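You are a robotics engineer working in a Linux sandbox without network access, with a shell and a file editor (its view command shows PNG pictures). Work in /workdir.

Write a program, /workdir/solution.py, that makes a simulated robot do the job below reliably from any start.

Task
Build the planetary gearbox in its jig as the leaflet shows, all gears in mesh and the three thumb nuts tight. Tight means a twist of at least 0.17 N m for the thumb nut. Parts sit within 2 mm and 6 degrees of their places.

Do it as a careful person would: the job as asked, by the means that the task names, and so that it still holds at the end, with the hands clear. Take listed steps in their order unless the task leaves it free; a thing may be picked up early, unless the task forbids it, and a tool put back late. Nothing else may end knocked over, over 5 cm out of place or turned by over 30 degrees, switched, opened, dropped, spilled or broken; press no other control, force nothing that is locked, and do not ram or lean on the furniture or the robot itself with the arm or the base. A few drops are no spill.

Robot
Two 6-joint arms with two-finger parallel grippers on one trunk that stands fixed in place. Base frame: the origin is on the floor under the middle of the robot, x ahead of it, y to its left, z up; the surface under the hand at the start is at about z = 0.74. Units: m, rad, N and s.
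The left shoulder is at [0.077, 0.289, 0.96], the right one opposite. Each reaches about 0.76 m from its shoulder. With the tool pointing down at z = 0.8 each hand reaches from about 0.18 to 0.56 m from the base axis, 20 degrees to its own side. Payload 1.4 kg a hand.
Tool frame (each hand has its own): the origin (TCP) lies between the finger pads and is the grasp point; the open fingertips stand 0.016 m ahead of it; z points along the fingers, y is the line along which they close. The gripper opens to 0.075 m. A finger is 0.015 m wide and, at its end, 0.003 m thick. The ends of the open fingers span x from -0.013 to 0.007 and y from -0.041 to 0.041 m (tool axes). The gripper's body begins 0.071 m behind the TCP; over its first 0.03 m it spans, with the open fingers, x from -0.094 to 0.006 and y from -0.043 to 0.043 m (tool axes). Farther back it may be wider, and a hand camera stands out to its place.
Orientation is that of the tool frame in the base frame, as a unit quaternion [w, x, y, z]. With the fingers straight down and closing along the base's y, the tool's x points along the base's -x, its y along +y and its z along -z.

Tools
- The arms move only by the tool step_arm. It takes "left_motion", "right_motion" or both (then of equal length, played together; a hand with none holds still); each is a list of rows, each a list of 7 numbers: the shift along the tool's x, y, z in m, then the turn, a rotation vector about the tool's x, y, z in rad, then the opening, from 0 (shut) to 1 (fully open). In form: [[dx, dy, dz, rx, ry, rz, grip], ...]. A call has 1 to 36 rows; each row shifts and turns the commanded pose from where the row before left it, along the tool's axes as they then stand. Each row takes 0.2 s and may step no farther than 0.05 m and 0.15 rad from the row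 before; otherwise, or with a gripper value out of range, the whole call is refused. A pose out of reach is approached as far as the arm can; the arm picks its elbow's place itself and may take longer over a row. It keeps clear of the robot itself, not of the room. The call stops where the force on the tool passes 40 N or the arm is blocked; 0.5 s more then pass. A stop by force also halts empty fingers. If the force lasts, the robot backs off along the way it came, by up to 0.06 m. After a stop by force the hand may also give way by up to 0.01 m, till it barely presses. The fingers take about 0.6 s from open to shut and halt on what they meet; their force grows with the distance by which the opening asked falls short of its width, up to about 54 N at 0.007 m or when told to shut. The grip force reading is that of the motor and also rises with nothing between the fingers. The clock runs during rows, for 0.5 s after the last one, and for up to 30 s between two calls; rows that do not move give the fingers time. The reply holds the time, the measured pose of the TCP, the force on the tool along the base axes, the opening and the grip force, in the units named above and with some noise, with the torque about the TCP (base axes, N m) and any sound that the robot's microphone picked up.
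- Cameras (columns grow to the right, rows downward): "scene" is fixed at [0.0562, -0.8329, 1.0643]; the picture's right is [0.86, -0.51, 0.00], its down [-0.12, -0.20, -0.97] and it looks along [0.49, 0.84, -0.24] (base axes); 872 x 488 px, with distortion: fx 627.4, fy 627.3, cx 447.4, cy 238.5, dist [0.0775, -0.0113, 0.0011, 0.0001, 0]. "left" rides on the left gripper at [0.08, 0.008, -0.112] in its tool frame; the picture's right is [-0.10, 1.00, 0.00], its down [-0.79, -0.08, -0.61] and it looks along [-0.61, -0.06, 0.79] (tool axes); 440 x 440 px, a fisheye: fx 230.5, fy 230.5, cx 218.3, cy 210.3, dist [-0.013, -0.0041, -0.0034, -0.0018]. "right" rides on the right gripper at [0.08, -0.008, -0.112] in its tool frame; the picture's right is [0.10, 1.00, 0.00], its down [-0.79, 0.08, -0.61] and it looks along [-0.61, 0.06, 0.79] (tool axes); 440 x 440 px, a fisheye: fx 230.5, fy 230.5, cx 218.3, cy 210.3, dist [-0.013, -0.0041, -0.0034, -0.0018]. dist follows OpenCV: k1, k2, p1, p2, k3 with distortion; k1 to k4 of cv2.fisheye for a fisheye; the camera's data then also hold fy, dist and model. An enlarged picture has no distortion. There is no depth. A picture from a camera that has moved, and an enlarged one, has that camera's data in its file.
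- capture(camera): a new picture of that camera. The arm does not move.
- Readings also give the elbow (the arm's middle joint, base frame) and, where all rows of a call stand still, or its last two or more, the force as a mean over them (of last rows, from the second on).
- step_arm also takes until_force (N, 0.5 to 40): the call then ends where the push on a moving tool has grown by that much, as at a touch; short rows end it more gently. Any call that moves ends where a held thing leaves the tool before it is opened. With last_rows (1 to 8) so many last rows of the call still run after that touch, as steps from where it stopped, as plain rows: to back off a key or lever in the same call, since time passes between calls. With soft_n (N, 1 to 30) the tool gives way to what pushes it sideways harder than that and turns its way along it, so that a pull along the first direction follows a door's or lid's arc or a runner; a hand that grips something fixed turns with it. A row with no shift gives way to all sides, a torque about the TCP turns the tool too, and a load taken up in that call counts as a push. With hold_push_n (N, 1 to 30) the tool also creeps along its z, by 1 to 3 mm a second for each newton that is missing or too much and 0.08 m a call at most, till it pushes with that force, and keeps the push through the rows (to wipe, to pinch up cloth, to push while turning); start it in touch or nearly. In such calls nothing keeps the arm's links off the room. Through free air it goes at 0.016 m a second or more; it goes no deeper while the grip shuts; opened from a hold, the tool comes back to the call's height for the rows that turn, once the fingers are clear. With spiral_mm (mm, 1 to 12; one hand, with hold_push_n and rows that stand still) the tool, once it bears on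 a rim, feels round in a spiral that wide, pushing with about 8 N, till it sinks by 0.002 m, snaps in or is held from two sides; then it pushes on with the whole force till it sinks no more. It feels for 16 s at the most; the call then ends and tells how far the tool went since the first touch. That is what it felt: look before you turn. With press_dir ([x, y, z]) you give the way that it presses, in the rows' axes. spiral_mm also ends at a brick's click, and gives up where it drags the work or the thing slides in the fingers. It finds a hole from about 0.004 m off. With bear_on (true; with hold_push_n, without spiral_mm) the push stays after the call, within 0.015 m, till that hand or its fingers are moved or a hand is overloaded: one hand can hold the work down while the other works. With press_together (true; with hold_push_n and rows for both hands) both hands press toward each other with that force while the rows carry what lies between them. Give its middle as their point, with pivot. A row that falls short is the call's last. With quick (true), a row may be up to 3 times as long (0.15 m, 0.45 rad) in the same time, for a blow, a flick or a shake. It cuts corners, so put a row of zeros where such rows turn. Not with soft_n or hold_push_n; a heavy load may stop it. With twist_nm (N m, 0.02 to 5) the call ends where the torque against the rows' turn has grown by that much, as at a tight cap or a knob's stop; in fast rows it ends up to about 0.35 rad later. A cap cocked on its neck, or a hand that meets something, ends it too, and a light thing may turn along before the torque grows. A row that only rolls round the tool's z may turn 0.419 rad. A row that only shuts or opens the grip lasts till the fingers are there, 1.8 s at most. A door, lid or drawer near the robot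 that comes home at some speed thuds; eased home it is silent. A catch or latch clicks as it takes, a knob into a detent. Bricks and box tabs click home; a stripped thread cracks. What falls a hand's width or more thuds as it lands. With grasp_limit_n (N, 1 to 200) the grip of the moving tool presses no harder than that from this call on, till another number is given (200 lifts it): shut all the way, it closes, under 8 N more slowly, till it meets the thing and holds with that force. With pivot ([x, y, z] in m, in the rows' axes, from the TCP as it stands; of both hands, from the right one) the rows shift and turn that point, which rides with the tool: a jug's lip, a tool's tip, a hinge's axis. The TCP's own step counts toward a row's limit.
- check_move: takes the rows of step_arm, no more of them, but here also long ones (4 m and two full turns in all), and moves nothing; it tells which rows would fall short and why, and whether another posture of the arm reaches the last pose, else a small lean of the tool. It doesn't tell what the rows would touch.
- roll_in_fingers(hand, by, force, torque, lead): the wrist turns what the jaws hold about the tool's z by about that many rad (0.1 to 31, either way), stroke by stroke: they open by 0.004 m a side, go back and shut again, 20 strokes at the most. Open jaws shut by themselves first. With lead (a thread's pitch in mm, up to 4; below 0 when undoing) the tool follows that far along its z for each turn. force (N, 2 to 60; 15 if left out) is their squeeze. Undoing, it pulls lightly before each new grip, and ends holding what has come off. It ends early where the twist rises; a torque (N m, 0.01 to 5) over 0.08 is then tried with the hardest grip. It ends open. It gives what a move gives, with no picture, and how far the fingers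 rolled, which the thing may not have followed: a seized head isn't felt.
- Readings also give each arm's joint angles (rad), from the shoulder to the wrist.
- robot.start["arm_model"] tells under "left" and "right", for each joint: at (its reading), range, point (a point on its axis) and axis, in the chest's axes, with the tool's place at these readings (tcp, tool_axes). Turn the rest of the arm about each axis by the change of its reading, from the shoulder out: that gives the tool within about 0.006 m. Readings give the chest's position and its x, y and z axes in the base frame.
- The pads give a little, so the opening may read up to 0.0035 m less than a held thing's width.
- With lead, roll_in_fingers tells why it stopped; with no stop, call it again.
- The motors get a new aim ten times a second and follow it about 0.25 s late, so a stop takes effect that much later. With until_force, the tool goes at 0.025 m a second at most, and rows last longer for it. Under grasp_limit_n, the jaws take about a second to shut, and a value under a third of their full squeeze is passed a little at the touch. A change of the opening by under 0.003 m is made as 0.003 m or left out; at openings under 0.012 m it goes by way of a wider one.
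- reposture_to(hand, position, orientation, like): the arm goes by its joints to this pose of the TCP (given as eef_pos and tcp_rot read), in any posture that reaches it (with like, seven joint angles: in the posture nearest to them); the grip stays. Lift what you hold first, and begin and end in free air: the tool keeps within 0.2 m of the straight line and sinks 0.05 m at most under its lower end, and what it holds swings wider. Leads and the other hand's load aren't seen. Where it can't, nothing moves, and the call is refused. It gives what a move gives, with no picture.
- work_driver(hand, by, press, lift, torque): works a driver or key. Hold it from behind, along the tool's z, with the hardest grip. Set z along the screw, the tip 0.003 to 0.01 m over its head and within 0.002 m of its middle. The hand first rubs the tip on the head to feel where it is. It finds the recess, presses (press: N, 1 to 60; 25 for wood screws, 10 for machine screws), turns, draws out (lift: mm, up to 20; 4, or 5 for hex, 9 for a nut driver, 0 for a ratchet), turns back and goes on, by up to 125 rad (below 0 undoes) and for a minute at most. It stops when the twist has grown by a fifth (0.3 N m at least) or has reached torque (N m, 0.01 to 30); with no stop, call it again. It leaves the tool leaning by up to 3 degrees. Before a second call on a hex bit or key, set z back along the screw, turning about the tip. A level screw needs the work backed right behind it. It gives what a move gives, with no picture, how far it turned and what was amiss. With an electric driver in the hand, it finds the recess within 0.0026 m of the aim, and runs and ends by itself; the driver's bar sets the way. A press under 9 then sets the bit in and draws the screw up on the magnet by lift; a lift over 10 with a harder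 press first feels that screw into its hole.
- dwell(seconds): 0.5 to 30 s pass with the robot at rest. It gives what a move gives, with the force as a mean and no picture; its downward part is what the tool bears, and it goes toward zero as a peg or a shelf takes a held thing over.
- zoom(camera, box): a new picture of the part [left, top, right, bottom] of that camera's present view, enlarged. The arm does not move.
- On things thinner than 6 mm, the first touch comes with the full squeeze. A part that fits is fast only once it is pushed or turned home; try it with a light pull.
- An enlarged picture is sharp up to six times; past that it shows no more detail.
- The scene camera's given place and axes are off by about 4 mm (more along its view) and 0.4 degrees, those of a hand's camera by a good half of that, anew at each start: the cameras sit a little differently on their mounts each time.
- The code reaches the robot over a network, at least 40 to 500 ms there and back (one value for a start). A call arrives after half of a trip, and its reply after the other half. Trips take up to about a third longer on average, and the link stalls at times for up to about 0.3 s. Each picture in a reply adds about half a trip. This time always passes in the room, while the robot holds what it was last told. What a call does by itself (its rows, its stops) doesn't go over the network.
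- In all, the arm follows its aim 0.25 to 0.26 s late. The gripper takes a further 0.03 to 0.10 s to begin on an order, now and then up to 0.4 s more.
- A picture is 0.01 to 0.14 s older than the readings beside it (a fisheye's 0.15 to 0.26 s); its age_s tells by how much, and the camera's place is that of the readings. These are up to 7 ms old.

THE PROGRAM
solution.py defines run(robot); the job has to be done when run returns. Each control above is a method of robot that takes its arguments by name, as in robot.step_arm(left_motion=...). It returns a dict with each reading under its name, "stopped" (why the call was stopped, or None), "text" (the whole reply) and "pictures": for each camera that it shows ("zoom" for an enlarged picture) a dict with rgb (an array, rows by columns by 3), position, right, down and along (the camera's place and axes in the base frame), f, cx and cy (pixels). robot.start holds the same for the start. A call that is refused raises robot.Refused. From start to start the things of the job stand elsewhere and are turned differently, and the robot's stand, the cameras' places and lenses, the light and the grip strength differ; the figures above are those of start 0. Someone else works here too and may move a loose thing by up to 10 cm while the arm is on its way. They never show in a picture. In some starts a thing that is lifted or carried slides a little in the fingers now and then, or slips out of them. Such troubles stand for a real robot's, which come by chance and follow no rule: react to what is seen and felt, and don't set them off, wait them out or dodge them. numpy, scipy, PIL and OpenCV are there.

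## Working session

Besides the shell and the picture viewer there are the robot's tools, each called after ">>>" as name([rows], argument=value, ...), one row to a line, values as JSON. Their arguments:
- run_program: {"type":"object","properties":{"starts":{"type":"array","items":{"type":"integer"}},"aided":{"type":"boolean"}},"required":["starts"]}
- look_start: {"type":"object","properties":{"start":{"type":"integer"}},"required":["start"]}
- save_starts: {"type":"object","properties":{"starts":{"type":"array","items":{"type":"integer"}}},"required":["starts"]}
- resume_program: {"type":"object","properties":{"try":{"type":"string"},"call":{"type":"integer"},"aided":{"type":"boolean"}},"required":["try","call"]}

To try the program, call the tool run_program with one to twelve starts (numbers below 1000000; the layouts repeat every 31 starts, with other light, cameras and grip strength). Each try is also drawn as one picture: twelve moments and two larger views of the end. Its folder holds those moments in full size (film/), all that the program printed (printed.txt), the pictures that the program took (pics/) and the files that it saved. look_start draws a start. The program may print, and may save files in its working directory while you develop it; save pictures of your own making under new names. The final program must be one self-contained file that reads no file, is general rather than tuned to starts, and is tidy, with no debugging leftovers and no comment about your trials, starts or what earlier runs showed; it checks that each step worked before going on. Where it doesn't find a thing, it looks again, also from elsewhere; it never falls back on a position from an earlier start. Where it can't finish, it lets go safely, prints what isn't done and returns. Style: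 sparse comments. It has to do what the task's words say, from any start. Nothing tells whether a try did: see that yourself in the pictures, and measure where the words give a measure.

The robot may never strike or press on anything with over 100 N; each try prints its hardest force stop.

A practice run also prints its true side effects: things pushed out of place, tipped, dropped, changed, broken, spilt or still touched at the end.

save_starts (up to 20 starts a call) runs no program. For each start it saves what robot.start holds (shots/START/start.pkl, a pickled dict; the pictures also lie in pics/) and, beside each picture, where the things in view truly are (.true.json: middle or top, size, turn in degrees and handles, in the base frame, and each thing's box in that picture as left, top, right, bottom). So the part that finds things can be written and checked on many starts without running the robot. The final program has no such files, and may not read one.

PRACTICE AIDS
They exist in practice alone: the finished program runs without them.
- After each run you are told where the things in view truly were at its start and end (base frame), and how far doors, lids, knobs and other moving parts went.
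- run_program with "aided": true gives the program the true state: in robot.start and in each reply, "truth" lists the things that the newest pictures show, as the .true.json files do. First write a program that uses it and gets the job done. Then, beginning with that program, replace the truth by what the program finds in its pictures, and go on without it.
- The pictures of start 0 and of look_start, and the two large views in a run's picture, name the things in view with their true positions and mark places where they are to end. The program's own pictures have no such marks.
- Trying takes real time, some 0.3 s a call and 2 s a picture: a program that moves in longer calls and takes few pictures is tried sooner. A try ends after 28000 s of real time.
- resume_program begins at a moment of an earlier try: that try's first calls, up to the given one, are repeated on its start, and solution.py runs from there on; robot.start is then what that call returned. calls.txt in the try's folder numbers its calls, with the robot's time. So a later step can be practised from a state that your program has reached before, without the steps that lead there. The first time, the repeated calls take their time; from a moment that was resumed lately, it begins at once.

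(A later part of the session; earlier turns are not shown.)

```bash
cd /workdir && cat src/e_arm.py src/f_space.py
```

```text
# ---------------------------------------------------------------- arms

UPPER_ARM, FOREARM, ELBOW_BEND, WRIST = 0.264, 0.2523, 0.2403, 0.0739
HAND = np.array([0.044, 0, 0.1663])
LOWEST = np.array([-2.583, -1.536, 0.38, -1.536, 0.035, -2.059])
HIGHEST = np.array([3.019, 2.059, 2.85, 1.536, 3.107, 2.059])
# Expected size of an arm's errors: joint zeros, the place and turn of its foot, the turn of its camera.
ERRORS = np.r_[np.array([1.5, 1.5, 1.5, 3, 3, 3]) * DEG, leeway(2.5, 0.5, 0.1), np.full(3, 0.3 * DEG)]


class Arm:
    """Poses are true ones in the base frame; 'read' and 'aim' are in the terms of the motors."""

    def __init__(self, robot, name):
        self.robot, self.name, self.side = robot, name, 1 if name == 'right' else -1
        self.shoulder = np.array(robot.start['chest position']) + (0.06, -0.3 * self.side, 0)
        self.errors, self.sightings = np.zeros(len(ERRORS)), []
        self.take(robot.start)
        self.aim, self.opening, self.pending = self.read, self.width, []
        self.lens = robot.start['pictures'][name]
        self.given_mount = self.seat = inv(self.read) @ camera_pose(self.lens)
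        self.load, self.in_hand = None, None

    def take(self, reply):
        w, x, y, z = reply[self.name + '_tcp_rot']
        self.read = pose(Rotation.from_quat([x, y, z, w]).as_matrix(), reply[self.name + '_eef_pos'])
        self.joints = np.delete(reply[self.name + '_joint angles'], 2)
        self.width = reply[self.name + '_width']
        self.force, self.torque = (np.array(reply[self.name + key]) for key in ('_wrist_force', '_ft_torque'))
        self.stopped = reply['stopped']

    def forward(self, q):
        q = np.moveaxis(q, -1, 0)
        lower, pitch = q[1] + q[2] - ELBOW_BEND, q[1] + q[2] + q[3]
        out = 0.02 + UPPER_ARM * np.sin(q[1]) + FOREARM * np.sin(lower) + WRIST * np.sin(pitch)
        up = UPPER_ARM * np.cos(q[1]) + FOREARM * np.cos(lower) + WRIST * np.cos(pitch)
        wrist = np.concatenate([polar(out, self.side * q[0]), up[..., None]], -1)
        R = (about(EZ, self.side * q[0]) @ about(EY, pitch) @ about(EX, self.side * (q[4] - np.pi / 2))
             @ about(EZ, self.side * q[5]))
        return pose(R, self.shoulder + wrist + R @ HAND)

    def inverse(self, T):
        wrist = T[..., :3, 3] - T[..., :3, :3] @ HAND - self.shoulder
        heading = np.arctan2(wrist[..., 1], wrist[..., 0])
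        M = about(EZ, -heading) @ T[..., :3, :3]
        pitch = np.arctan2(M[..., 0, 2], M[..., 2, 2]) % (2 * np.pi)
        out, up = norm(wrist[..., :2]) - 0.02 - WRIST * np.sin(pitch), wrist[..., 2] - WRIST * np.cos(pitch)
        fold = np.arccos(np.clip((out ** 2 + up ** 2 - UPPER_ARM ** 2 - FOREARM ** 2) / (2 * UPPER_ARM * FOREARM), -1, 1))
        lean = np.arctan2(out, up) - np.arctan2(FOREARM * np.sin(fold), UPPER_ARM + FOREARM * np.cos(fold))
        return np.stack([self.side * heading, lean, fold + ELBOW_BEND, pitch - lean - fold - ELBOW_BEND,
                         np.pi / 2 - self.side * np.arcsin(np.clip(M[..., 1, 2], -1, 1)),
                         self.side * np.arctan2(M[..., 1, 0], M[..., 1, 1])], -1)

    def foot(self, errors):
        return moved(pose(p=self.shoulder), errors[6:12]) @ pose(p=-self.shoulder)

    def true_pose(self, q, errors=None):
        errors = self.errors if errors is None else errors
        return self.foot(errors) @ self.forward(q + errors[:6])

    def joints_for(self, T):
        return self.inverse(inv(self.foot(self.errors)) @ T) - self.errors[:6]

    def slack(self, T):
        """How far the joints stay from their limits at these poses; below zero is out of reach."""
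        q = self.joints_for(T)
        return np.minimum(q - LOWEST, HIGHEST - q).min(-1)

    @property
    def pose(self):
        return self.true_pose(self.joints) @ inv(self.forward(self.joints)) @ self.read

    @property
    def mount(self):
        return pose(rot(self.errors[12:])) @ self.seat

    # motion

    def play(self, aims, wait=True, **options):
        """Sends rows that lead through these poses; without wait they are kept for the next call."""
        for aim in aims:
            self.pending.append((self.aim, aim, self.opening))
            self.aim = aim
        while wait and self.pending:
            starts, ends, openings = map(np.array, zip(*self.pending[:36]))
            del self.pending[:36]
            steps = inv(starts) @ ends
            rows = np.c_[steps[:, :3, 3], rotvec(steps[:, :3, :3]), np.clip(openings / SPAN, 0, 1)]
            self.take(self.robot.step_arm(**{self.name + '_motion': rows.tolist()}, **options))
            if self.stopped:
                way = np.concatenate([moved(starts, between(starts, ends) * s) for s in np.linspace(0, 1, 11)])
                self.aim, self.pending = way[np.argmin(norm(between(way, self.read) / leeway(10, 5, 5)))], []
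                self.resync(norm(between(self.aim, self.read) / leeway(3, 2, 2)) > 1)

    def resync(self, share):
        """Takes the command to be nearer to the reading, so that the next move makes up for the difference."""
        self.aim = moved(self.aim, between(self.aim, self.read) * share)

    def follow(self, path, pace=0.03, turn=0.13, ease=True, wait=True, **options):
        """Runs along the joint angles given as a function of 0..1, at so many m and rad a row."""
        dense = self.forward(path(np.linspace(0, 1, 41)))
        steps = between(dense[:-1], dense[1:])
        lead = between(dense[0], self.aim)
        need = max(norm(steps[:, :3]).max() * 40 / pace, norm(steps[:, 3:]).max() * 40 / turn)
        need += max(norm(lead[:3]) / pace, norm(lead[3:]) / turn)
        speed = np.r_[0.5, np.ones(int(need)), 0.5, [0.15, 0] * wait] if ease else np.ones(int(need) + 1)
        s = np.cumsum(speed) / speed.sum()
        self.play(moved(self.forward(path(s)), np.outer(1 - s, lead)), wait, **options)

    @property
    def goal(self):
        return self.true_pose(self.inverse(self.aim))

    def line(self, T, pace=0.02, **options):
        start = self.goal
        if self.slack(T) < -0.03:
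            raise Trouble('a pose is out of reach')
        self.follow(lambda s: self.joints_for(moved(start, np.outer(s, between(start, T)))), pace, **options)

    def swing(self, T, **options):
        start, end = self.inverse(self.aim), self.joints_for(T)
        self.follow(lambda s: start + np.outer(s, end - start), 0.045, **options)

    def settle(self, T, within, rise, tries=3):
        """Corrects for the soft joints until the tool is at T."""
        for _ in range(tries):
            off = between(T, self.pose)
            if norm(off[:2]) < within and abs(off[2]) < rise and norm(off[3:]) < 1 * DEG:
                return
            self.resync(0.6)
            self.line(T, ease=False)

    def lower(self, T, push=7):
        """Goes down to T unless something is in the way, and tells how far above it the tool ends."""
        deeper = 0.0
        for _ in range(3):
            self.line(raised(T, -deeper), 0.005, ease=False, until_force=push)
            height = self.pose[2, 3] - T[2, 3]
            if self.stopped or height < 1 * MM or self.force[2] > push:
                break
            deeper += min(height, 3 * MM)
        return height

    def grip(self, opening, squeeze=None, wait=True):
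        self.opening = opening
        self.play([self.aim], wait, **({'grasp_limit_n': squeeze} if squeeze else {}))

    # pictures

    def look(self, point, radius):
        X = apply(inv(self.pose @ self.mount), np.asarray(point))
        angle = np.arctan2(norm(X[:2]), X[2])
        spot = (self.lens['cx'], self.lens['cy']) + unit(X[:2]) * self.lens['f'] * angle
        size = np.array(self.lens['rgb'].shape[1::-1])
        half = int(np.clip(self.lens['f'] * np.arctan(radius / norm(X)), size[0] / 12, size[0] * 0.36))
        spot = np.clip(np.round(spot), half, size - half)
        picture = self.robot.zoom(camera=self.name, box=[int(v) for v in (*(spot - half), *(spot + half))])['pictures']['zoom']
        read = camera_pose(picture) @ inv(self.given_mount)
        tool = self.true_pose(self.joints) @ inv(self.forward(self.joints)) @ read
        view = View(picture['rgb'], picture['f'], picture['cx'], picture['cy'], tool @ self.mount)
        view.tool, view.joints = tool, self.joints
        view.slip = inv(self.forward(self.joints)) @ read
        hand = view.cover([(Mesh(finger_solids(self.width)), tool), (PALM, tool)])
        view.hand = cv2.erode(depth_of(hand), np.ones((7, 7)))
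        return view

    def find_fingers(self, view):
        """Corrects the camera's place on the hand by the picture of the fingers."""
        fingers, free = Mesh(finger_solids(self.width)), leeway(3, 0.05, 0.05)
        cover = depth_of(view.cover([(PALM, view.tool)]))
        starts = slides(view, fingers, view.tool, edge_maps(view, 2), 30, 2, cover)
        best = max((fit([view], fingers, T, free, (12, 8, 5, 3), [cover]) for _, T in starts), key=lambda f: f.score)
        if best.score > 0.4:
            self.seat = pose(p=-(inv(view.tool) @ best.T)[:3, 3]) @ self.seat
        return best.score > 0.4


def camera_pose(picture):
    axes = np.array([picture['right'], picture['down'], picture['along']]).T
    return pose(Rotation.from_matrix(axes).as_matrix(), picture['position'])


def calibrate(arms, jig):
    """Finds the arms' errors and the jig's place from all sightings of the jig."""
    n = len(ERRORS)

    def jig_at(x):
        return pose(about(EZ, x[-1]), (x[-3], x[-2], PLATE))

    def misses(x):
        rows = [x[:-3] / np.tile(ERRORS, len(arms))]
        for k, arm in enumerate(arms):
            if arm.sightings:
                errors = x[k * n:k * n + n]
                joints, slips, seen = map(np.array, zip(*arm.sightings))
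                found = arm.true_pose(joints, errors) @ slips @ pose(rot(errors[12:])) @ arm.seat @ seen
                miss = between(found, jig_at(x)) / leeway(0.7, 0.2, 0.2)
                rows.append((miss / (1 + (miss ** 2).mean(1, keepdims=True) / 9) ** 0.25).ravel())
        return np.concatenate(rows)

    x = np.concatenate([arm.errors for arm in arms] + [jig[:2, 3], [yaw_of(jig)]])
    for _ in range(8):
        now = misses(x)
        slopes = np.array([(misses(x + d) - now) / 1e-6 for d in np.eye(len(x)) * 1e-6]).T
        step = np.linalg.lstsq(slopes, -now, rcond=None)[0]
        x += step
        if np.abs(step).max() < 2e-4:
            break
    for k, arm in enumerate(arms):
        arm.errors = x[k * n:k * n + n]
    return jig_at(x)


# ---------------------------------------------------------------- free space and grasps

def hand_points():
    """Points on the shut hand, which way each moves as it opens, and which belong to the fingertips."""
    fingers = Mesh(finger_solids(0.02))
    tips, rest = fingers.surface(2.2 * MM), fingers.surface(7 * MM)
    tips, rest = tips[tips[:, 2] > -6 * MM], rest[rest[:, 2] <= -6 * MM]
    body = np.vstack([PALM.surface(16 * MM), CAMERA_POD.surface(13 * MM)])
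    sway = np.r_[np.sign(tips[:, 1]), np.sign(rest[:, 1]), np.zeros(len(body))][:, None] * EY / 2
    zone = np.repeat([0, 1, 2], [len(tips), len(rest), len(body)])
    return (np.vstack([tips, rest, body]) - sway * 0.02).astype(np.float32), sway.astype(np.float32), zone


HAND_POINTS, HAND_SWAY, HAND_ZONE = hand_points()


def disc(radius):
    return cv2.getStructuringElement(cv2.MORPH_ELLIPSE, (2 * radius + 1,) * 2)


class Relief:
    """The height of everything on the table, in cells of 1 mm, grown for the tips, the fingers and the hand."""
    CORNER = np.array([0.0, -0.8], np.float32)

    def __init__(self, ground, clouds):
        self.heights = ground.copy()
        for points in clouds:
            np.maximum.at(self.heights, self.cells(points), points[:, 2].astype(np.float32))
        near = cv2.dilate(self.heights, disc(2))
        middle = cv2.dilate(near, disc(2))
        self.layers = np.stack([near + 0.7 * MM, middle + 2 * MM, cv2.dilate(middle, np.ones((13, 13))) + 6 * MM])

    @classmethod
    def cells(cls, points):
        index = ((points[..., :2] - cls.CORNER) / MM + 0.5).astype(int)
        return index[..., 0].clip(0, 999), index[..., 1].clip(0, 1599)

    def clearance(self, Ts, points, zones):
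        """For each pose: how high the lowest of the points is above what lies under it."""
        found = []
        for chunk in np.array_split(Ts.astype(np.float32), len(Ts) // 150 + 1):
            P = points @ chunk[:, :3, :3].swapaxes(1, 2) + chunk[:, None, :3, 3]
            found.append((P[..., 2] - self.layers[(zones, *self.cells(P))]).min(1))
        return np.concatenate(found)

    def hand_clearance(self, Ts, widths):
        widths, room = np.broadcast_to(widths, len(Ts)), np.zeros(len(Ts))
        for width in np.unique(widths):
            room[widths == width] = self.clearance(Ts[widths == width], HAND_POINTS + HAND_SWAY * np.float32(width), HAND_ZONE)
        return room


def pad_points():
    x, z = np.meshgrid(np.arange(-20, 6.6, 0.5), np.arange(0, 16.1, 0.5))
    on = (x >= np.interp(z, [f[0] for f in FINGER], [f[1] for f in FINGER])) & (np.hypot(x - 1.6, z - 16) < 14)
    return np.c_[x[on], 0 * x[on], z[on]] * MM


class Grasps:
    """All ways to hold a kind of part, short of its symmetries: the tool's poses in its axes, widths and costs."""

    def __init__(self, kind):
        pad, found = pad_points(), []
        corner = kind.cloud.min(0) - 4 * MM
        filled = np.zeros(((kind.cloud.max(0) - corner) / MM).astype(int) + 6, bool)
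        filled[tuple(np.round((kind.cloud - corner) / MM).astype(int).T)] = True
        for grip, pitch in itertools.product(kind.grips, np.arange(-140, 141, 7) * DEG):
            R = pointing(grip.angle - 90 * DEG, pitch)
            touch = pad @ R.T
            if abs(pitch) < 65 * DEG:
                floors = {max(grip.high - depth * MM, grip.low + 2 * MM) for depth in (12, 8, 5.5, 4)}
                if grip.high - grip.low < 7 * MM:
                    floors = {grip.low + 0.5 * MM, grip.low - 2.5 * MM}
                lifts = [floor - touch[:, 2].min() for floor in floors]
            else:
                lifts = [(grip.low + grip.high) / 2 - touch[:, 2].mean()]
            for lift in lifts:
                on = (touch[:, 2] + lift < grip.high) & (touch[:, 2] + lift > grip.low)
                area = on.sum() / 4
                if area > 15:
                    T = pose(R, np.r_[grip.at - touch[on, :2].mean(0), lift])
                    P = np.vstack([apply(T, HAND_POINTS + HAND_SWAY * (grip.width + gap * MM)) for gap in (3.5, 10)])
                    index = np.round((P - corner) / MM).astype(int)
                    if not filled[tuple(index[((index >= 0) & (index < filled.shape)).all(1)].T)].any():
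                        found.append((T, grip.width, grip.cost + 60 / area))
        self.T, self.width, self.cost = map(np.array, zip(*found))
        alone = Relief(np.full((1000, 1600), -1, np.float32), [kind.cloud + 0.5 * EX])
        self.lifts_off = alone.hand_clearance(shift(0.5) @ self.T, self.width + 8 * MM) > 0


def grasps_of(kind):
    kind.grasps = kind.grasps or Grasps(kind)
    return kind.grasps


def posture_cost(arm, Ts):
    """What speaks against working at these poses; inf where the arm cannot."""
    slack = np.minimum(arm.slack(Ts), arm.slack(raised(Ts, 0.06)))
    lean = np.arccos(np.clip(-Ts[..., 2, 2], -1, 1))
    return np.where(slack > 0.08, 0.25 / np.maximum(slack, 0.08) + (lean / (40 * DEG)) ** 2, np.inf)
```

```bash
cd /workdir && cat src/g_bench.py src/h_scout.py src/i_handle.py
```

```text
# ---------------------------------------------------------------- the bench: what is where, and moving over it

FIXTURE = np.vstack([BASE.surface(1.5 * MM), STANDS.surface(1.5 * MM)])


class Bench:
    def __init__(self, robot):
        self.robot = robot
        self.arms = [Arm(robot, 'left'), Arm(robot, 'right')]
        self.jig = shift(0.52, 0, PLATE)
        self.loose, self.built, self.clutter = [], [], []
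        self.ground = self.busy = None

    def other(self, arm):
        return self.arms[arm is self.arms[0]]

    def lay_ground(self):
        x, y = np.meshgrid(np.arange(1000, dtype=np.float32) * MM, np.arange(1600, dtype=np.float32) * MM - 0.8, indexing='ij')
        back = inv(self.jig).astype(np.float32)
        u, v = (back[k, 0] * x + back[k, 1] * y + back[k, 3] for k in (0, 1))
        self.ground = np.where((np.abs(u) < 0.135) & (np.abs(v) < 0.35), BOARD, TABLE).astype(np.float32)
        leaflet = (u > 0.16) & (np.abs(v) < 0.27)
        self.ground[leaflet] = np.minimum(TABLE + (u[leaflet] - 0.16) * 1.9, 1.01)
        self.ground[x < 0.14] = 0.93
        self.ground[x < 0.08] = 1.3

    def relief(self, without=None, extra=()):
        clouds = [apply(self.jig, FIXTURE)] + self.clutter
        clouds += [apply(p.T, p.kind.cloud) for p in [*self.loose, *extra]]
        clouds += [apply(self.jig @ p.T, p.kind.cloud) for p in self.built if p is not without]
        return Relief(self.ground, clouds)

    def clear(self, arm, Ts, relief):
        """How high the hand and its load stay above everything at these poses."""
        room = relief.hand_clearance(Ts, arm.opening if arm.load is None else arm.width)
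        if arm.load:
            points = apply(arm.in_hand, arm.load.kind.cloud[::15])
            room = np.minimum(room, relief.clearance(Ts, points, np.full(len(points), 2)))
        return room

    def travel(self, arm, T, relief=None):
        """Rises, crosses over and comes down to T."""
        relief = relief or self.relief()
        self.park(self.other(arm), relief)
        self.busy = arm
        self.cross(arm, T, relief)

    def cross(self, arm, T, relief):
        here = arm.goal
        for level in np.arange(min(here[2, 3], T[2, 3]), 1.1, 0.015):
            ends = [raised(P, max(0, level - P[2, 3])) for P in (here, T)]
            start, end = (arm.joints_for(P) for P in ends)
            way = np.array([arm.true_pose(start + (end - start) * s) for s in np.linspace(0, 1, 25)])
            if self.clear(arm, way, relief).min() > min(0.014, *self.clear(arm, np.array([raised(here, 0.02), raised(T, 0.02)]), relief)):
                break
        sinks = ends[1][2, 3] > T[2, 3]
        if ends[0][2, 3] > here[2, 3] + 2 * MM:
            arm.line(ends[0], 0.03, wait=False)
        arm.swing(ends[1], wait=not sinks)
        if sinks:
            arm.line(T, 0.025)
        if arm.stopped:
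            raise Trouble('the %s arm was stopped on its way' % arm.name)
        arm.resync(1 if norm(between(arm.aim, arm.read)[:3]) > 4 * MM else 0.3)

    def park(self, arm, relief=None):
        home = pose(pointing(0, 0), (0.27, -0.44 * arm.side, 1.0))
        if norm(between(arm.pose, home)[:3]) > 0.06:
            self.cross(arm, home, relief or self.relief())

    def viewpoints(self, arm, point, distance, relief, leans=(0,), margin=0.02):
        """Poses from which the camera sees the point clear of the fingers, with their costs."""
        facing = np.arctan2(*(point - arm.shoulder)[1::-1])
        grid = np.array(list(itertools.product(np.arange(-100, 101, 20), np.arange(-14, 50, 7), leans))) * DEG
        R = pointing(facing + grid[:, 0], grid[:, 1]) @ about(EX, grid[:, 2])
        Ts = pose(R, point - R @ (arm.mount[:3, 3] + distance * unit(np.array([-0.14, 0, 1]))))
        Ts = Ts[arm.slack(Ts) > 0.1]
        if len(Ts):
            Ts = Ts[relief.hand_clearance(Ts, SPAN) > margin]
        sight = unit((Ts @ arm.mount)[:, :3, 3] - point)
        return Ts, sight, 0.1 / arm.slack(Ts) + 3 * (1 - sight[:, 2])

    def view_of(self, point, distance, radius, unlike=(), arms=None):
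        """Goes to a good place to see the point from, unlike the given views, and looks."""
        relief, options = self.relief(), []
        for arm in arms or self.arms:
            for farther in (0, 0.05, 0.12):
                Ts, sight, cost = self.viewpoints(arm, point, distance + farther, relief)
                for view in unlike:
                    cost += 4 * np.exp(-(1 - sight @ unit(view.T[:3, 3] - point)) / 0.08)
                cost += farther * 15 + norm(between(Ts, arm.pose) * (2, 2, 2, 0.3, 0.3, 0.3))
                options += [(c, arm, T) for c, T in zip(cost, Ts)]
        if not options:
            raise Trouble('no place to look from')
        _, arm, T = min(options, key=lambda o: o[0])
        arm.opening = SPAN
        self.travel(arm, T, relief)
        return arm, arm.look(point, radius)

    # the jig

    def hidden(self, view, arm, jig, without=(), base=False):
        """The depth of whatever may stand in front of a thing in this view."""
        bodies = [(p.mesh, jig @ p.T) for p in self.built if p not in without] + [(BASE, jig)] * base
        if arm.load and arm.load not in without:
            bodies.append((arm.load.mesh, view.tool @ arm.in_hand))
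        return np.minimum(view.hand, cv2.erode(depth_of(view.cover(bodies)), np.ones((3, 3))))

    def fit_jig(self, arm, view, starts, reach):
        cover, maps = self.hidden(view, arm, self.jig), edge_maps(view, 2.5)
        found = sorted((c for T in starts for c in slides(view, BASE, T, maps, reach, 3, cover)), key=lambda c: -c[0])
        fits = [fit([view], BASE, T, leeway(20, 5, 5), (14, 10, 6, 3), [cover]) for _, T in found[:4]]
        return max(fits, key=lambda f: f.score, default=Fit(self.jig, 0, 0, None))

    def note_jig(self, arm, view, T):
        arm.sightings.append((view.joints, view.slip, inv(view.T) @ T))
        self.jig = calibrate(self.arms, self.jig)

    def find_jig(self, arm):
        for k, y in enumerate((0, -0.1, 0.1, -0.2, 0.2)):
            middle = np.array([0.52, y - 0.03, PLATE])
            arm.opening = SPAN
            arm.swing(pose(pointing(0.6 * arm.side, 0.25), (0.41, middle[1] - 0.08 * arm.side, 0.99)))
            view = arm.look(middle, 0.2)
            turns = np.arange(-8, 9, 4) if k == 0 else np.arange(-45, 45, 5)
            starts = [pose(about(EZ, a * DEG), middle + (dx, dy, 0)) for a in turns for dx in (-0.06, 0.06) for dy in (-0.07, 0.07)]
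            found = self.fit_jig(arm, view, starts, 60)
            found = max((fit([view], BASE, found.T @ spin(a * 90 * DEG), leeway(5, 2, 2), (6, 3), [view.hand]) for a in range(4)),
                        key=lambda f: f.score)
            if found.score > 0.5:
                self.jig = found.T
                return self.note_jig(arm, view, found.T)
        raise Trouble('the jig is not to be seen')

    def learn_arm(self, arm):
        """Looks at the jig in many postures, which tells where the arm's readings are off."""
        self.park(self.other(arm))
        self.find_jig(arm)
        self.lay_ground()
        relief = self.relief()
        Ts = np.concatenate([self.viewpoints(arm, self.jig[:3, 3], d, relief, (-15, 0, 15), 0.06)[0] for d in (0.25, 0.31)])
        Ts = Ts[(Ts[:, 2, 2] < -0.75) & (arm.slack(Ts) > 0.2)]
        joints, chosen = arm.joints_for(Ts), [arm.joints]
        for _ in range(8):
            chosen.append(joints[np.argmax(norm(joints[:, None] - np.array(chosen)).min(1))])
        chosen, fingers_seen = chosen[1:], False
        while chosen:
            q = chosen.pop(int(np.argmin(norm(np.array(chosen) - arm.joints))))
            arm.opening = SPAN if fingers_seen else 0.045
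            self.cross(arm, arm.true_pose(q), relief)
            if not fingers_seen:
                fingers_seen = arm.find_fingers(arm.look(apply(arm.pose, EZ * -0.004), 0.05))
            view = arm.look(self.jig[:3, 3], 0.125)
            found = self.fit_jig(arm, view, [self.jig @ spin(a * DEG) for a in (-3, 0, 3)], 48)
            if found.score > 0.5:
                self.note_jig(arm, view, found.T)
        if len(arm.sightings) < 4 or not fingers_seen:
            raise Trouble('the %s camera shows too little' % arm.name)


# ---------------------------------------------------------------- searching the table

DOWN = np.diag([1.0, -1, -1])
SEARCH_ORDER = (RING, SPIDER, OUTPUT_CARRIER, CRANK, INPUT_SUN, MIDDLE_SUN, PLANET, BEARING, MIDDLE_CARRIER, NUT)
DRAB = (MIDDLE_CARRIER, NUT)


def rested(kind, T, view):
    """Slides a part along the line of sight toward the level that it must be lying on."""
    sight = apply(T, kind.mesh.middle) - view.T[:3, 3]
    gaps = np.array([TABLE, BOARD]) - apply(T, kind.mesh.points)[:, 2].min()
    gap = gaps[np.argmin(np.abs(gaps))]
    if abs(gap) > 0.025 * norm(sight) or kind in (MIDDLE_CARRIER, SPIDER):
        return T
    return shift(*sight / sight[2] * gap / (1 + (0.2 / sight[2]) ** 2)) @ T


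class Scout(Bench):
    def lacking(self, kind):
        return KIT[kind] - sum(p.kind is kind for p in self.loose + self.built + [a.load for a in self.arms if a.load])

    def identify(self, arm, view, kind, middle, reach, starts=(), sought=None):
        """The fit of such a part about there, other than the known ones, or None if nothing is enough like it."""
        known = [p.middle for p in self.loose if p.kind is kind and p is not sought]
        known += [apply(self.jig, p.middle) for p in self.built if p.kind is kind]
        cover = self.hidden(view, arm, self.jig, base=True)
        for found in match(view, kind, guesses(view, kind, middle, reach) + list(starts), cover):
            if all(norm(apply(found.T, kind.mesh.middle) - other) > 0.012 for other in known):
                sure = found.score > 0.4 and found.colour > 0.1 and found.merit > 0.6
                likely = found.score > 0.3 and found.colour > 0.5 and found.count > 60 and kind not in DRAB
                if norm((found.T - self.jig)[:2, 3]) > 0.06:
                    found.T = rested(kind, found.T, view)
                low = apply(found.T, kind.mesh.points)[:, 2].min()
                return found if (sure or likely) and TABLE - 0.012 < low < PLATE + 0.07 else None

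    def scan(self, middle, unlike, keen):
        """Looks at a patch of the table and takes a closer look at whatever has the colour of a missing part."""
        arm, view = self.view_of(middle, 0.33, 0.145, unlike)
        top = view.turned(DOWN, middle, MM, 165)
        distance = top.T[2, 3] - middle[2]
        jig = top.cover([(BASE, self.jig)] + [(p.mesh, self.jig @ p.T) for p in self.built])
        levels = np.maximum(top.T[2, 3] - depth_of(jig) + 0.006, middle[2])
        spots = top.on_level(np.dstack(np.meshgrid(np.arange(top.w), np.arange(top.h))), levels[..., None])
        u, v, _ = np.moveaxis(apply(inv(self.jig), spots), -1, 0)
        heap = np.maximum(colour_map(top, 'teal', distance), colour_map(top, 'yellow', distance)) > 0.3
        heap = cv2.morphologyEx((heap & (top.hand > distance) & (np.abs(v) > 0.36)).astype(np.uint8), cv2.MORPH_OPEN, disc(20))
        self.clutter.append(spots[heap > 0][::3] + (0, 0, 0.07))
        free = (top.hand > distance) & (u > -0.222) & (u < 0.165) & (np.abs(v) < 0.52) & (cv2.dilate(heap, disc(40)) == 0)

        def apart_from(bodies, rim):
            return cv2.dilate((top.cover(bodies) > 0).astype(np.uint8), disc(rim)) == 0

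        free &= apart_from([(p.mesh, p.T) for p in self.loose] + [(STANDS, self.jig)] * (not keen), 5)
        for kind in SEARCH_ORDER:
            if self.lacking(kind) < 1:
                continue
            colour, size = colour_map(top, kind.colour, distance), kind.mesh.radius
            if kind is NUT:
                colour = cv2.morphologyEx(cv2.morphologyEx(colour, cv2.MORPH_CLOSE, disc(5)), cv2.MORPH_OPEN, disc(7))
            alike_in_jig = [(p.mesh, self.jig @ p.T) for p in self.built if p.kind.colour == kind.colour]
            colour = colour * apart_from(alike_in_jig + [(BASE, self.jig)] * (kind in DRAB and not keen), 3)
            least = {NUT: 0.25 if keen else 0.7, PLANET: 0.08, BEARING: 0.08}.get(kind, 0.25)
            for _ in range(8):
                colour *= free
                amount = cv2.blur(colour, (15, 15)) * (colour > 0)
                if self.lacking(kind) < 1 or amount.max() < least:
                    break
                seed = spot = spots[np.unravel_index(amount.argmax(), amount.shape)]
                for _ in range(6):
                    weights = colour * (norm(spots - spot) < size * 1.1)
                    spot = np.tensordot(weights, spots, 2) / weights.sum()
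                colour[(norm(spots - seed) < 0.011) | (norm(spots - spot) < size)] = 0
                found = self.identify(arm, arm.look(spot, size * 1.3 + 0.012), kind, spot, size * 0.6 + 0.005)
                if found:
                    self.loose.append(Part(kind, found.T))
                    free &= apart_from([(kind.mesh, found.T)], 5)
        return view

    def survey(self, kinds, near=None):
        """Searches until no part of these kinds is missing: first near a point, then all over, then from other sides."""
        def tiles(columns):
            return [apply(self.jig, np.array([u, v, BOARD + 0.006 - PLATE]))
                    for k, v in enumerate(columns) for u in (-0.11, 0.08)[::(-1) ** k]]

        first, second = tiles((-0.33, -0.11, 0.11, 0.33)), tiles((-0.42, -0.21, 0, 0.21, 0.42))
        if near is not None:
            near = np.r_[near[:2], BOARD + 0.006]
            first, second = ([near] + sorted(group, key=lambda p: norm(p - near)) for group in (first, second))
        seen = []
        for k, middle in enumerate(first + second + first + second):
            if all(self.lacking(kind) < 1 for kind in kinds):
                return
            try:
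                unlike = [view for at, view in seen if norm(at - middle) < 0.01]
                seen.append((middle, self.scan(middle, unlike, k >= len(first) or (k == 0 and near is not None))))
            except Trouble:
                continue


# ---------------------------------------------------------------- picking up and setting down

PICK_GAP, RELEASE_GAP = 10 * MM, 7 * MM
SQUEEZE = 30


def nearest_twin(kind, T, like):
    """Of the poses that look the same as T, the one turned most like another."""
    twins = T @ kind.symmetries
    return twins[np.argmax(np.einsum('kij,ij->k', twins[:, :3, :3], like[:3, :3]))]


def tilt_cost(kind, Ts):
    """What speaks against letting go of a part at these poses; if it cannot stand, it had best lie on its side."""
    tilt = tilt_of(Ts)
    tilt = np.minimum(tilt, np.pi - tilt) if kind.flips else tilt
    return np.where(tilt < kind.steady, 4 * (tilt / kind.steady) ** 2, 12 + np.abs(tilt - 85 * DEG) / (10 * DEG))


class Handler(Scout):
    mislaid = None

    def lose(self, part, where):
        for arm in self.arms:
            arm.load = None if arm.load is part else arm.load
        self.loose = [p for p in self.loose if p is not part]
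        self.mislaid = part.kind, where
        raise Trouble('the %s is not where it was thought to be' % part.kind.name)

    def pick_costs(self, arm, part, relief):
        """For each way to hold a part: the cost of picking it up like that, and the tool's pose in its axes."""
        grasps = grasps_of(part.kind)
        holds = part.kind.symmetries[:, None] @ grasps.T
        Ts = part.T @ holds
        cost = posture_cost(arm, Ts) + grasps.cost
        ok = np.isfinite(cost)
        room = relief.hand_clearance(Ts[ok], np.broadcast_to(grasps.width, ok.shape)[ok] + PICK_GAP)
        cost[ok] += np.where(room > 0, 1 / (1 + np.abs(room) / MM), np.inf)
        return cost.min(0) + (arm is not self.busy), holds[cost.argmin(0), np.arange(len(grasps.T))]

    def check_load(self, arm):
        """Sees how the part sits in the fingers."""
        part, kind, mesh = arm.load, arm.load.kind, arm.load.mesh
        middle = apply(arm.pose @ arm.in_hand, mesh.middle)
        if arm.width < 3 * MM:
            self.lose(part, middle)
        view = arm.look(middle, mesh.radius * 1.15 + 0.004)
        T = view.tool @ arm.in_hand
        starts = [T] + [S for _, S in slides(view, mesh, T, edge_maps(view, 3), 45, 3, view.hand, 2)]
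        best = match(view, kind, starts, view.hand)[0]
        if best.score < 0.44:
            view = arm.look(middle, mesh.radius * 1.4 + 0.01)
            best = match(view, kind, [best.T] + guesses(view, kind, middle, mesh.radius * 0.7, (0, 10)), view.hand)[0]
        if best.score > 0.3:
            arm.in_hand = inv(view.tool) @ nearest_twin(kind, best.T, T)
        return best.score > 0.3

    def pick(self, arm, part, hold, width):
        """Takes a part with the tool at the pose hold in its axes; False if it lies otherwise than planned."""
        kind, relief, T = part.kind, self.relief(), part.T @ hold
        arm.opening = min(width + PICK_GAP + 0.02, SPAN)
        self.travel(arm, raised(T, 0.026 + max(0, -relief.hand_clearance(T[None], arm.opening)[0] - 0.01)), relief)
        view = arm.look(part.middle, kind.mesh.radius * 1.2 + 0.008)
        found = self.identify(arm, view, kind, part.middle, kind.mesh.radius * 0.4 + 0.004, [part.T], part)
        if not found:
            self.lose(part, part.middle)
        expected, part.T = part.T, nearest_twin(kind, found.T, part.T)
        if kind is BEARING:
            part.T = part.T @ spin(-yaw_of(inv(expected) @ part.T))
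        T = part.T @ hold
        if (not alike(kind, part.T, expected, 0.012, 12 * DEG) or arm.slack(T) < 0.02
                or self.relief().hand_clearance(T[None], width + PICK_GAP)[0] < -1.5 * MM):
            return False
        arm.opening = width + PICK_GAP
        arm.line(raised(T, 0.017))
        arm.settle(raised(T, 0.017), 1.8 * MM, 6 * MM)
        if arm.lower(T) < 3.5 * MM:
            arm.settle(T, 2 * MM, 1.5 * MM, 1)
            arm.grip(0, SQUEEZE)
            if arm.width > 3 * MM:
                self.loose.remove(part)
                arm.load, arm.in_hand = part, inv(arm.pose) @ part.T
                arm.line(raised(arm.goal, 0.024), 0.012, wait=False)
                return True
            arm.grip(width + PICK_GAP)
        arm.line(raised(T, 0.03))
        return False

    def release(self, arm):
        arm.load.T = arm.pose @ arm.in_hand
        arm.load = None
        arm.grip(arm.width + RELEASE_GAP + 2 * MM, wait=False)
        arm.line(raised(arm.goal, 0.032), 0.01)

    def free_spots(self, radius, relief):
        """Level places with nothing on them, the handiest first."""
        flat = cv2.dilate(relief.heights, np.ones((int(radius / MM) * 2 + 1,) * 2)) - cv2.erode(self.ground, np.ones((int(radius / MM) * 2 - 19,) * 2))
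        grid = np.array(list(itertools.product(np.arange(-0.19, 0.13, 0.01), np.arange(-0.33, 0.331, 0.01), [0])))
        spots = apply(self.jig, grid[grid[:, 0] > radius - 0.222])
        spots = spots[flat[Relief.cells(spots)] < 1 * MM]
        spots[:, 2] = self.ground[Relief.cells(spots)]
        chosen = []
        for spot in sorted(spots, key=lambda p: norm((p - (0.43, 0, BOARD)) * (1, 0.3, 5))):
            if len(chosen) < 14 and all(norm(spot - other) > 0.04 for other in chosen):
                chosen.append(spot)
        return np.array(chosen).reshape(-1, 3)

    def set_down(self, arm, useful=lambda part: True):
        """Puts the load on a free spot, as upright as the hand can get it, and so that it is useful if that can be."""
        part, kind, relief = arm.load, arm.load.kind, self.relief()
        self.cross(arm, raised(arm.goal, max(0.0, 0.012 - self.clear(arm, arm.goal[None], relief)[0])), relief)
        self.check_load(arm)
        spots = self.free_spots(kind.mesh.radius + 0.018, relief)
        spots = spots if len(spots) else self.free_spots(kind.mesh.radius * 0.8 + 0.004, relief)
        headings, pitches = np.meshgrid(np.arange(-180, 180, 20) * DEG, np.arange(-55, 66, 4) * DEG)
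        R = pointing(headings.ravel(), pitches.ravel()) @ arm.in_hand[:3, :3]
        centred = -R @ kind.mesh.middle
        centred[:, 2] = 0.5 * MM - (kind.mesh.points @ R[:, 2].T).min(0)
        poses = pose(R, spots[:, None] + centred)
        Ts = poses @ inv(arm.in_hand)
        cost = 0.4 * posture_cost(arm, Ts) + tilt_cost(kind, poses) + 3 * norm(spots - arm.pose[:3, 3])[:, None] + 0.1 * np.arange(len(spots))[:, None]
        best = np.flatnonzero(np.isfinite(cost))
        best = best[np.argsort(cost.ravel()[best])][:2500]
        poses, Ts = poses.reshape(-1, 4, 4)[best], Ts.reshape(-1, 4, 4)[best]
        ok = relief.hand_clearance(Ts, arm.width + RELEASE_GAP + 2 * MM) > -1 * MM
        if not ok.any():
            raise Trouble('there is no room to set the %s down' % kind.name)
        options, tried = list(zip(poses[ok], Ts[ok])), []
        for P, T in options:
            rest = self.resting(kind, P)
            if len(tried) < 8 and not any(alike(kind, rest, other, 0.05, 25 * DEG) for other in tried):
                tried.append(rest)
                if useful(Part(kind, rest)):
                    break
        else:
            P, T = options[0]
        self.travel(arm, raised(T, 0.012), relief)
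        self.check_load(arm)
        T = raised(T, apply(P, kind.mesh.points)[:, 2].min() - apply(T @ arm.in_hand, kind.mesh.points)[:, 2].min())
        arm.lower(raised(T, -4 * MM), 3)
        self.release(arm)
        rest = Part(kind, self.resting(kind, P))
        found = self.identify(arm, arm.look(rest.middle, kind.mesh.radius * 1.4 + 0.012), kind, rest.middle, kind.mesh.radius * 0.8, [rest.T])
        if not found:
            self.lose(part, rest.middle)
        self.loose.append(Part(kind, found.T))

    @staticmethod
    def resting(kind, T):
        """Where a part comes to lie that is let go of at T."""
        T = kind.upward(T)
        if tilt_of(T) > kind.steady:
            return T
        R, middle = aligning(T[:3, 2], EZ) @ T[:3, :3], apply(T, kind.mesh.middle)
        return pose(R, np.r_[(middle - R @ kind.mesh.middle)[:2], apply(T, kind.mesh.points)[:, 2].min() - kind.bottom])

    def rearrange(self, parts, useful):
        """Picks one of the parts up in any way and sets it down better; False if none can be picked up."""
        relief, options = self.relief(), []
        for part, arm in itertools.product(parts, self.arms):
            grasps = grasps_of(part.kind)
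            cost, holds = self.pick_costs(arm, part, relief)
            pitches = pose(pointing(0, np.arange(-36, 49, 4) * DEG))[:, None] @ inv(grasps.T)
            cost = cost + tilt_cost(part.kind, pitches).min(0)
            k = np.argmin(cost)
            options.append((cost[k], arm, part, holds[k], grasps.width[k]))
        cost, arm, *how = min(options, key=lambda o: o[0])
        if np.isfinite(cost) and self.pick(arm, *how):
            self.set_down(arm, useful)
        return np.isfinite(cost)
```

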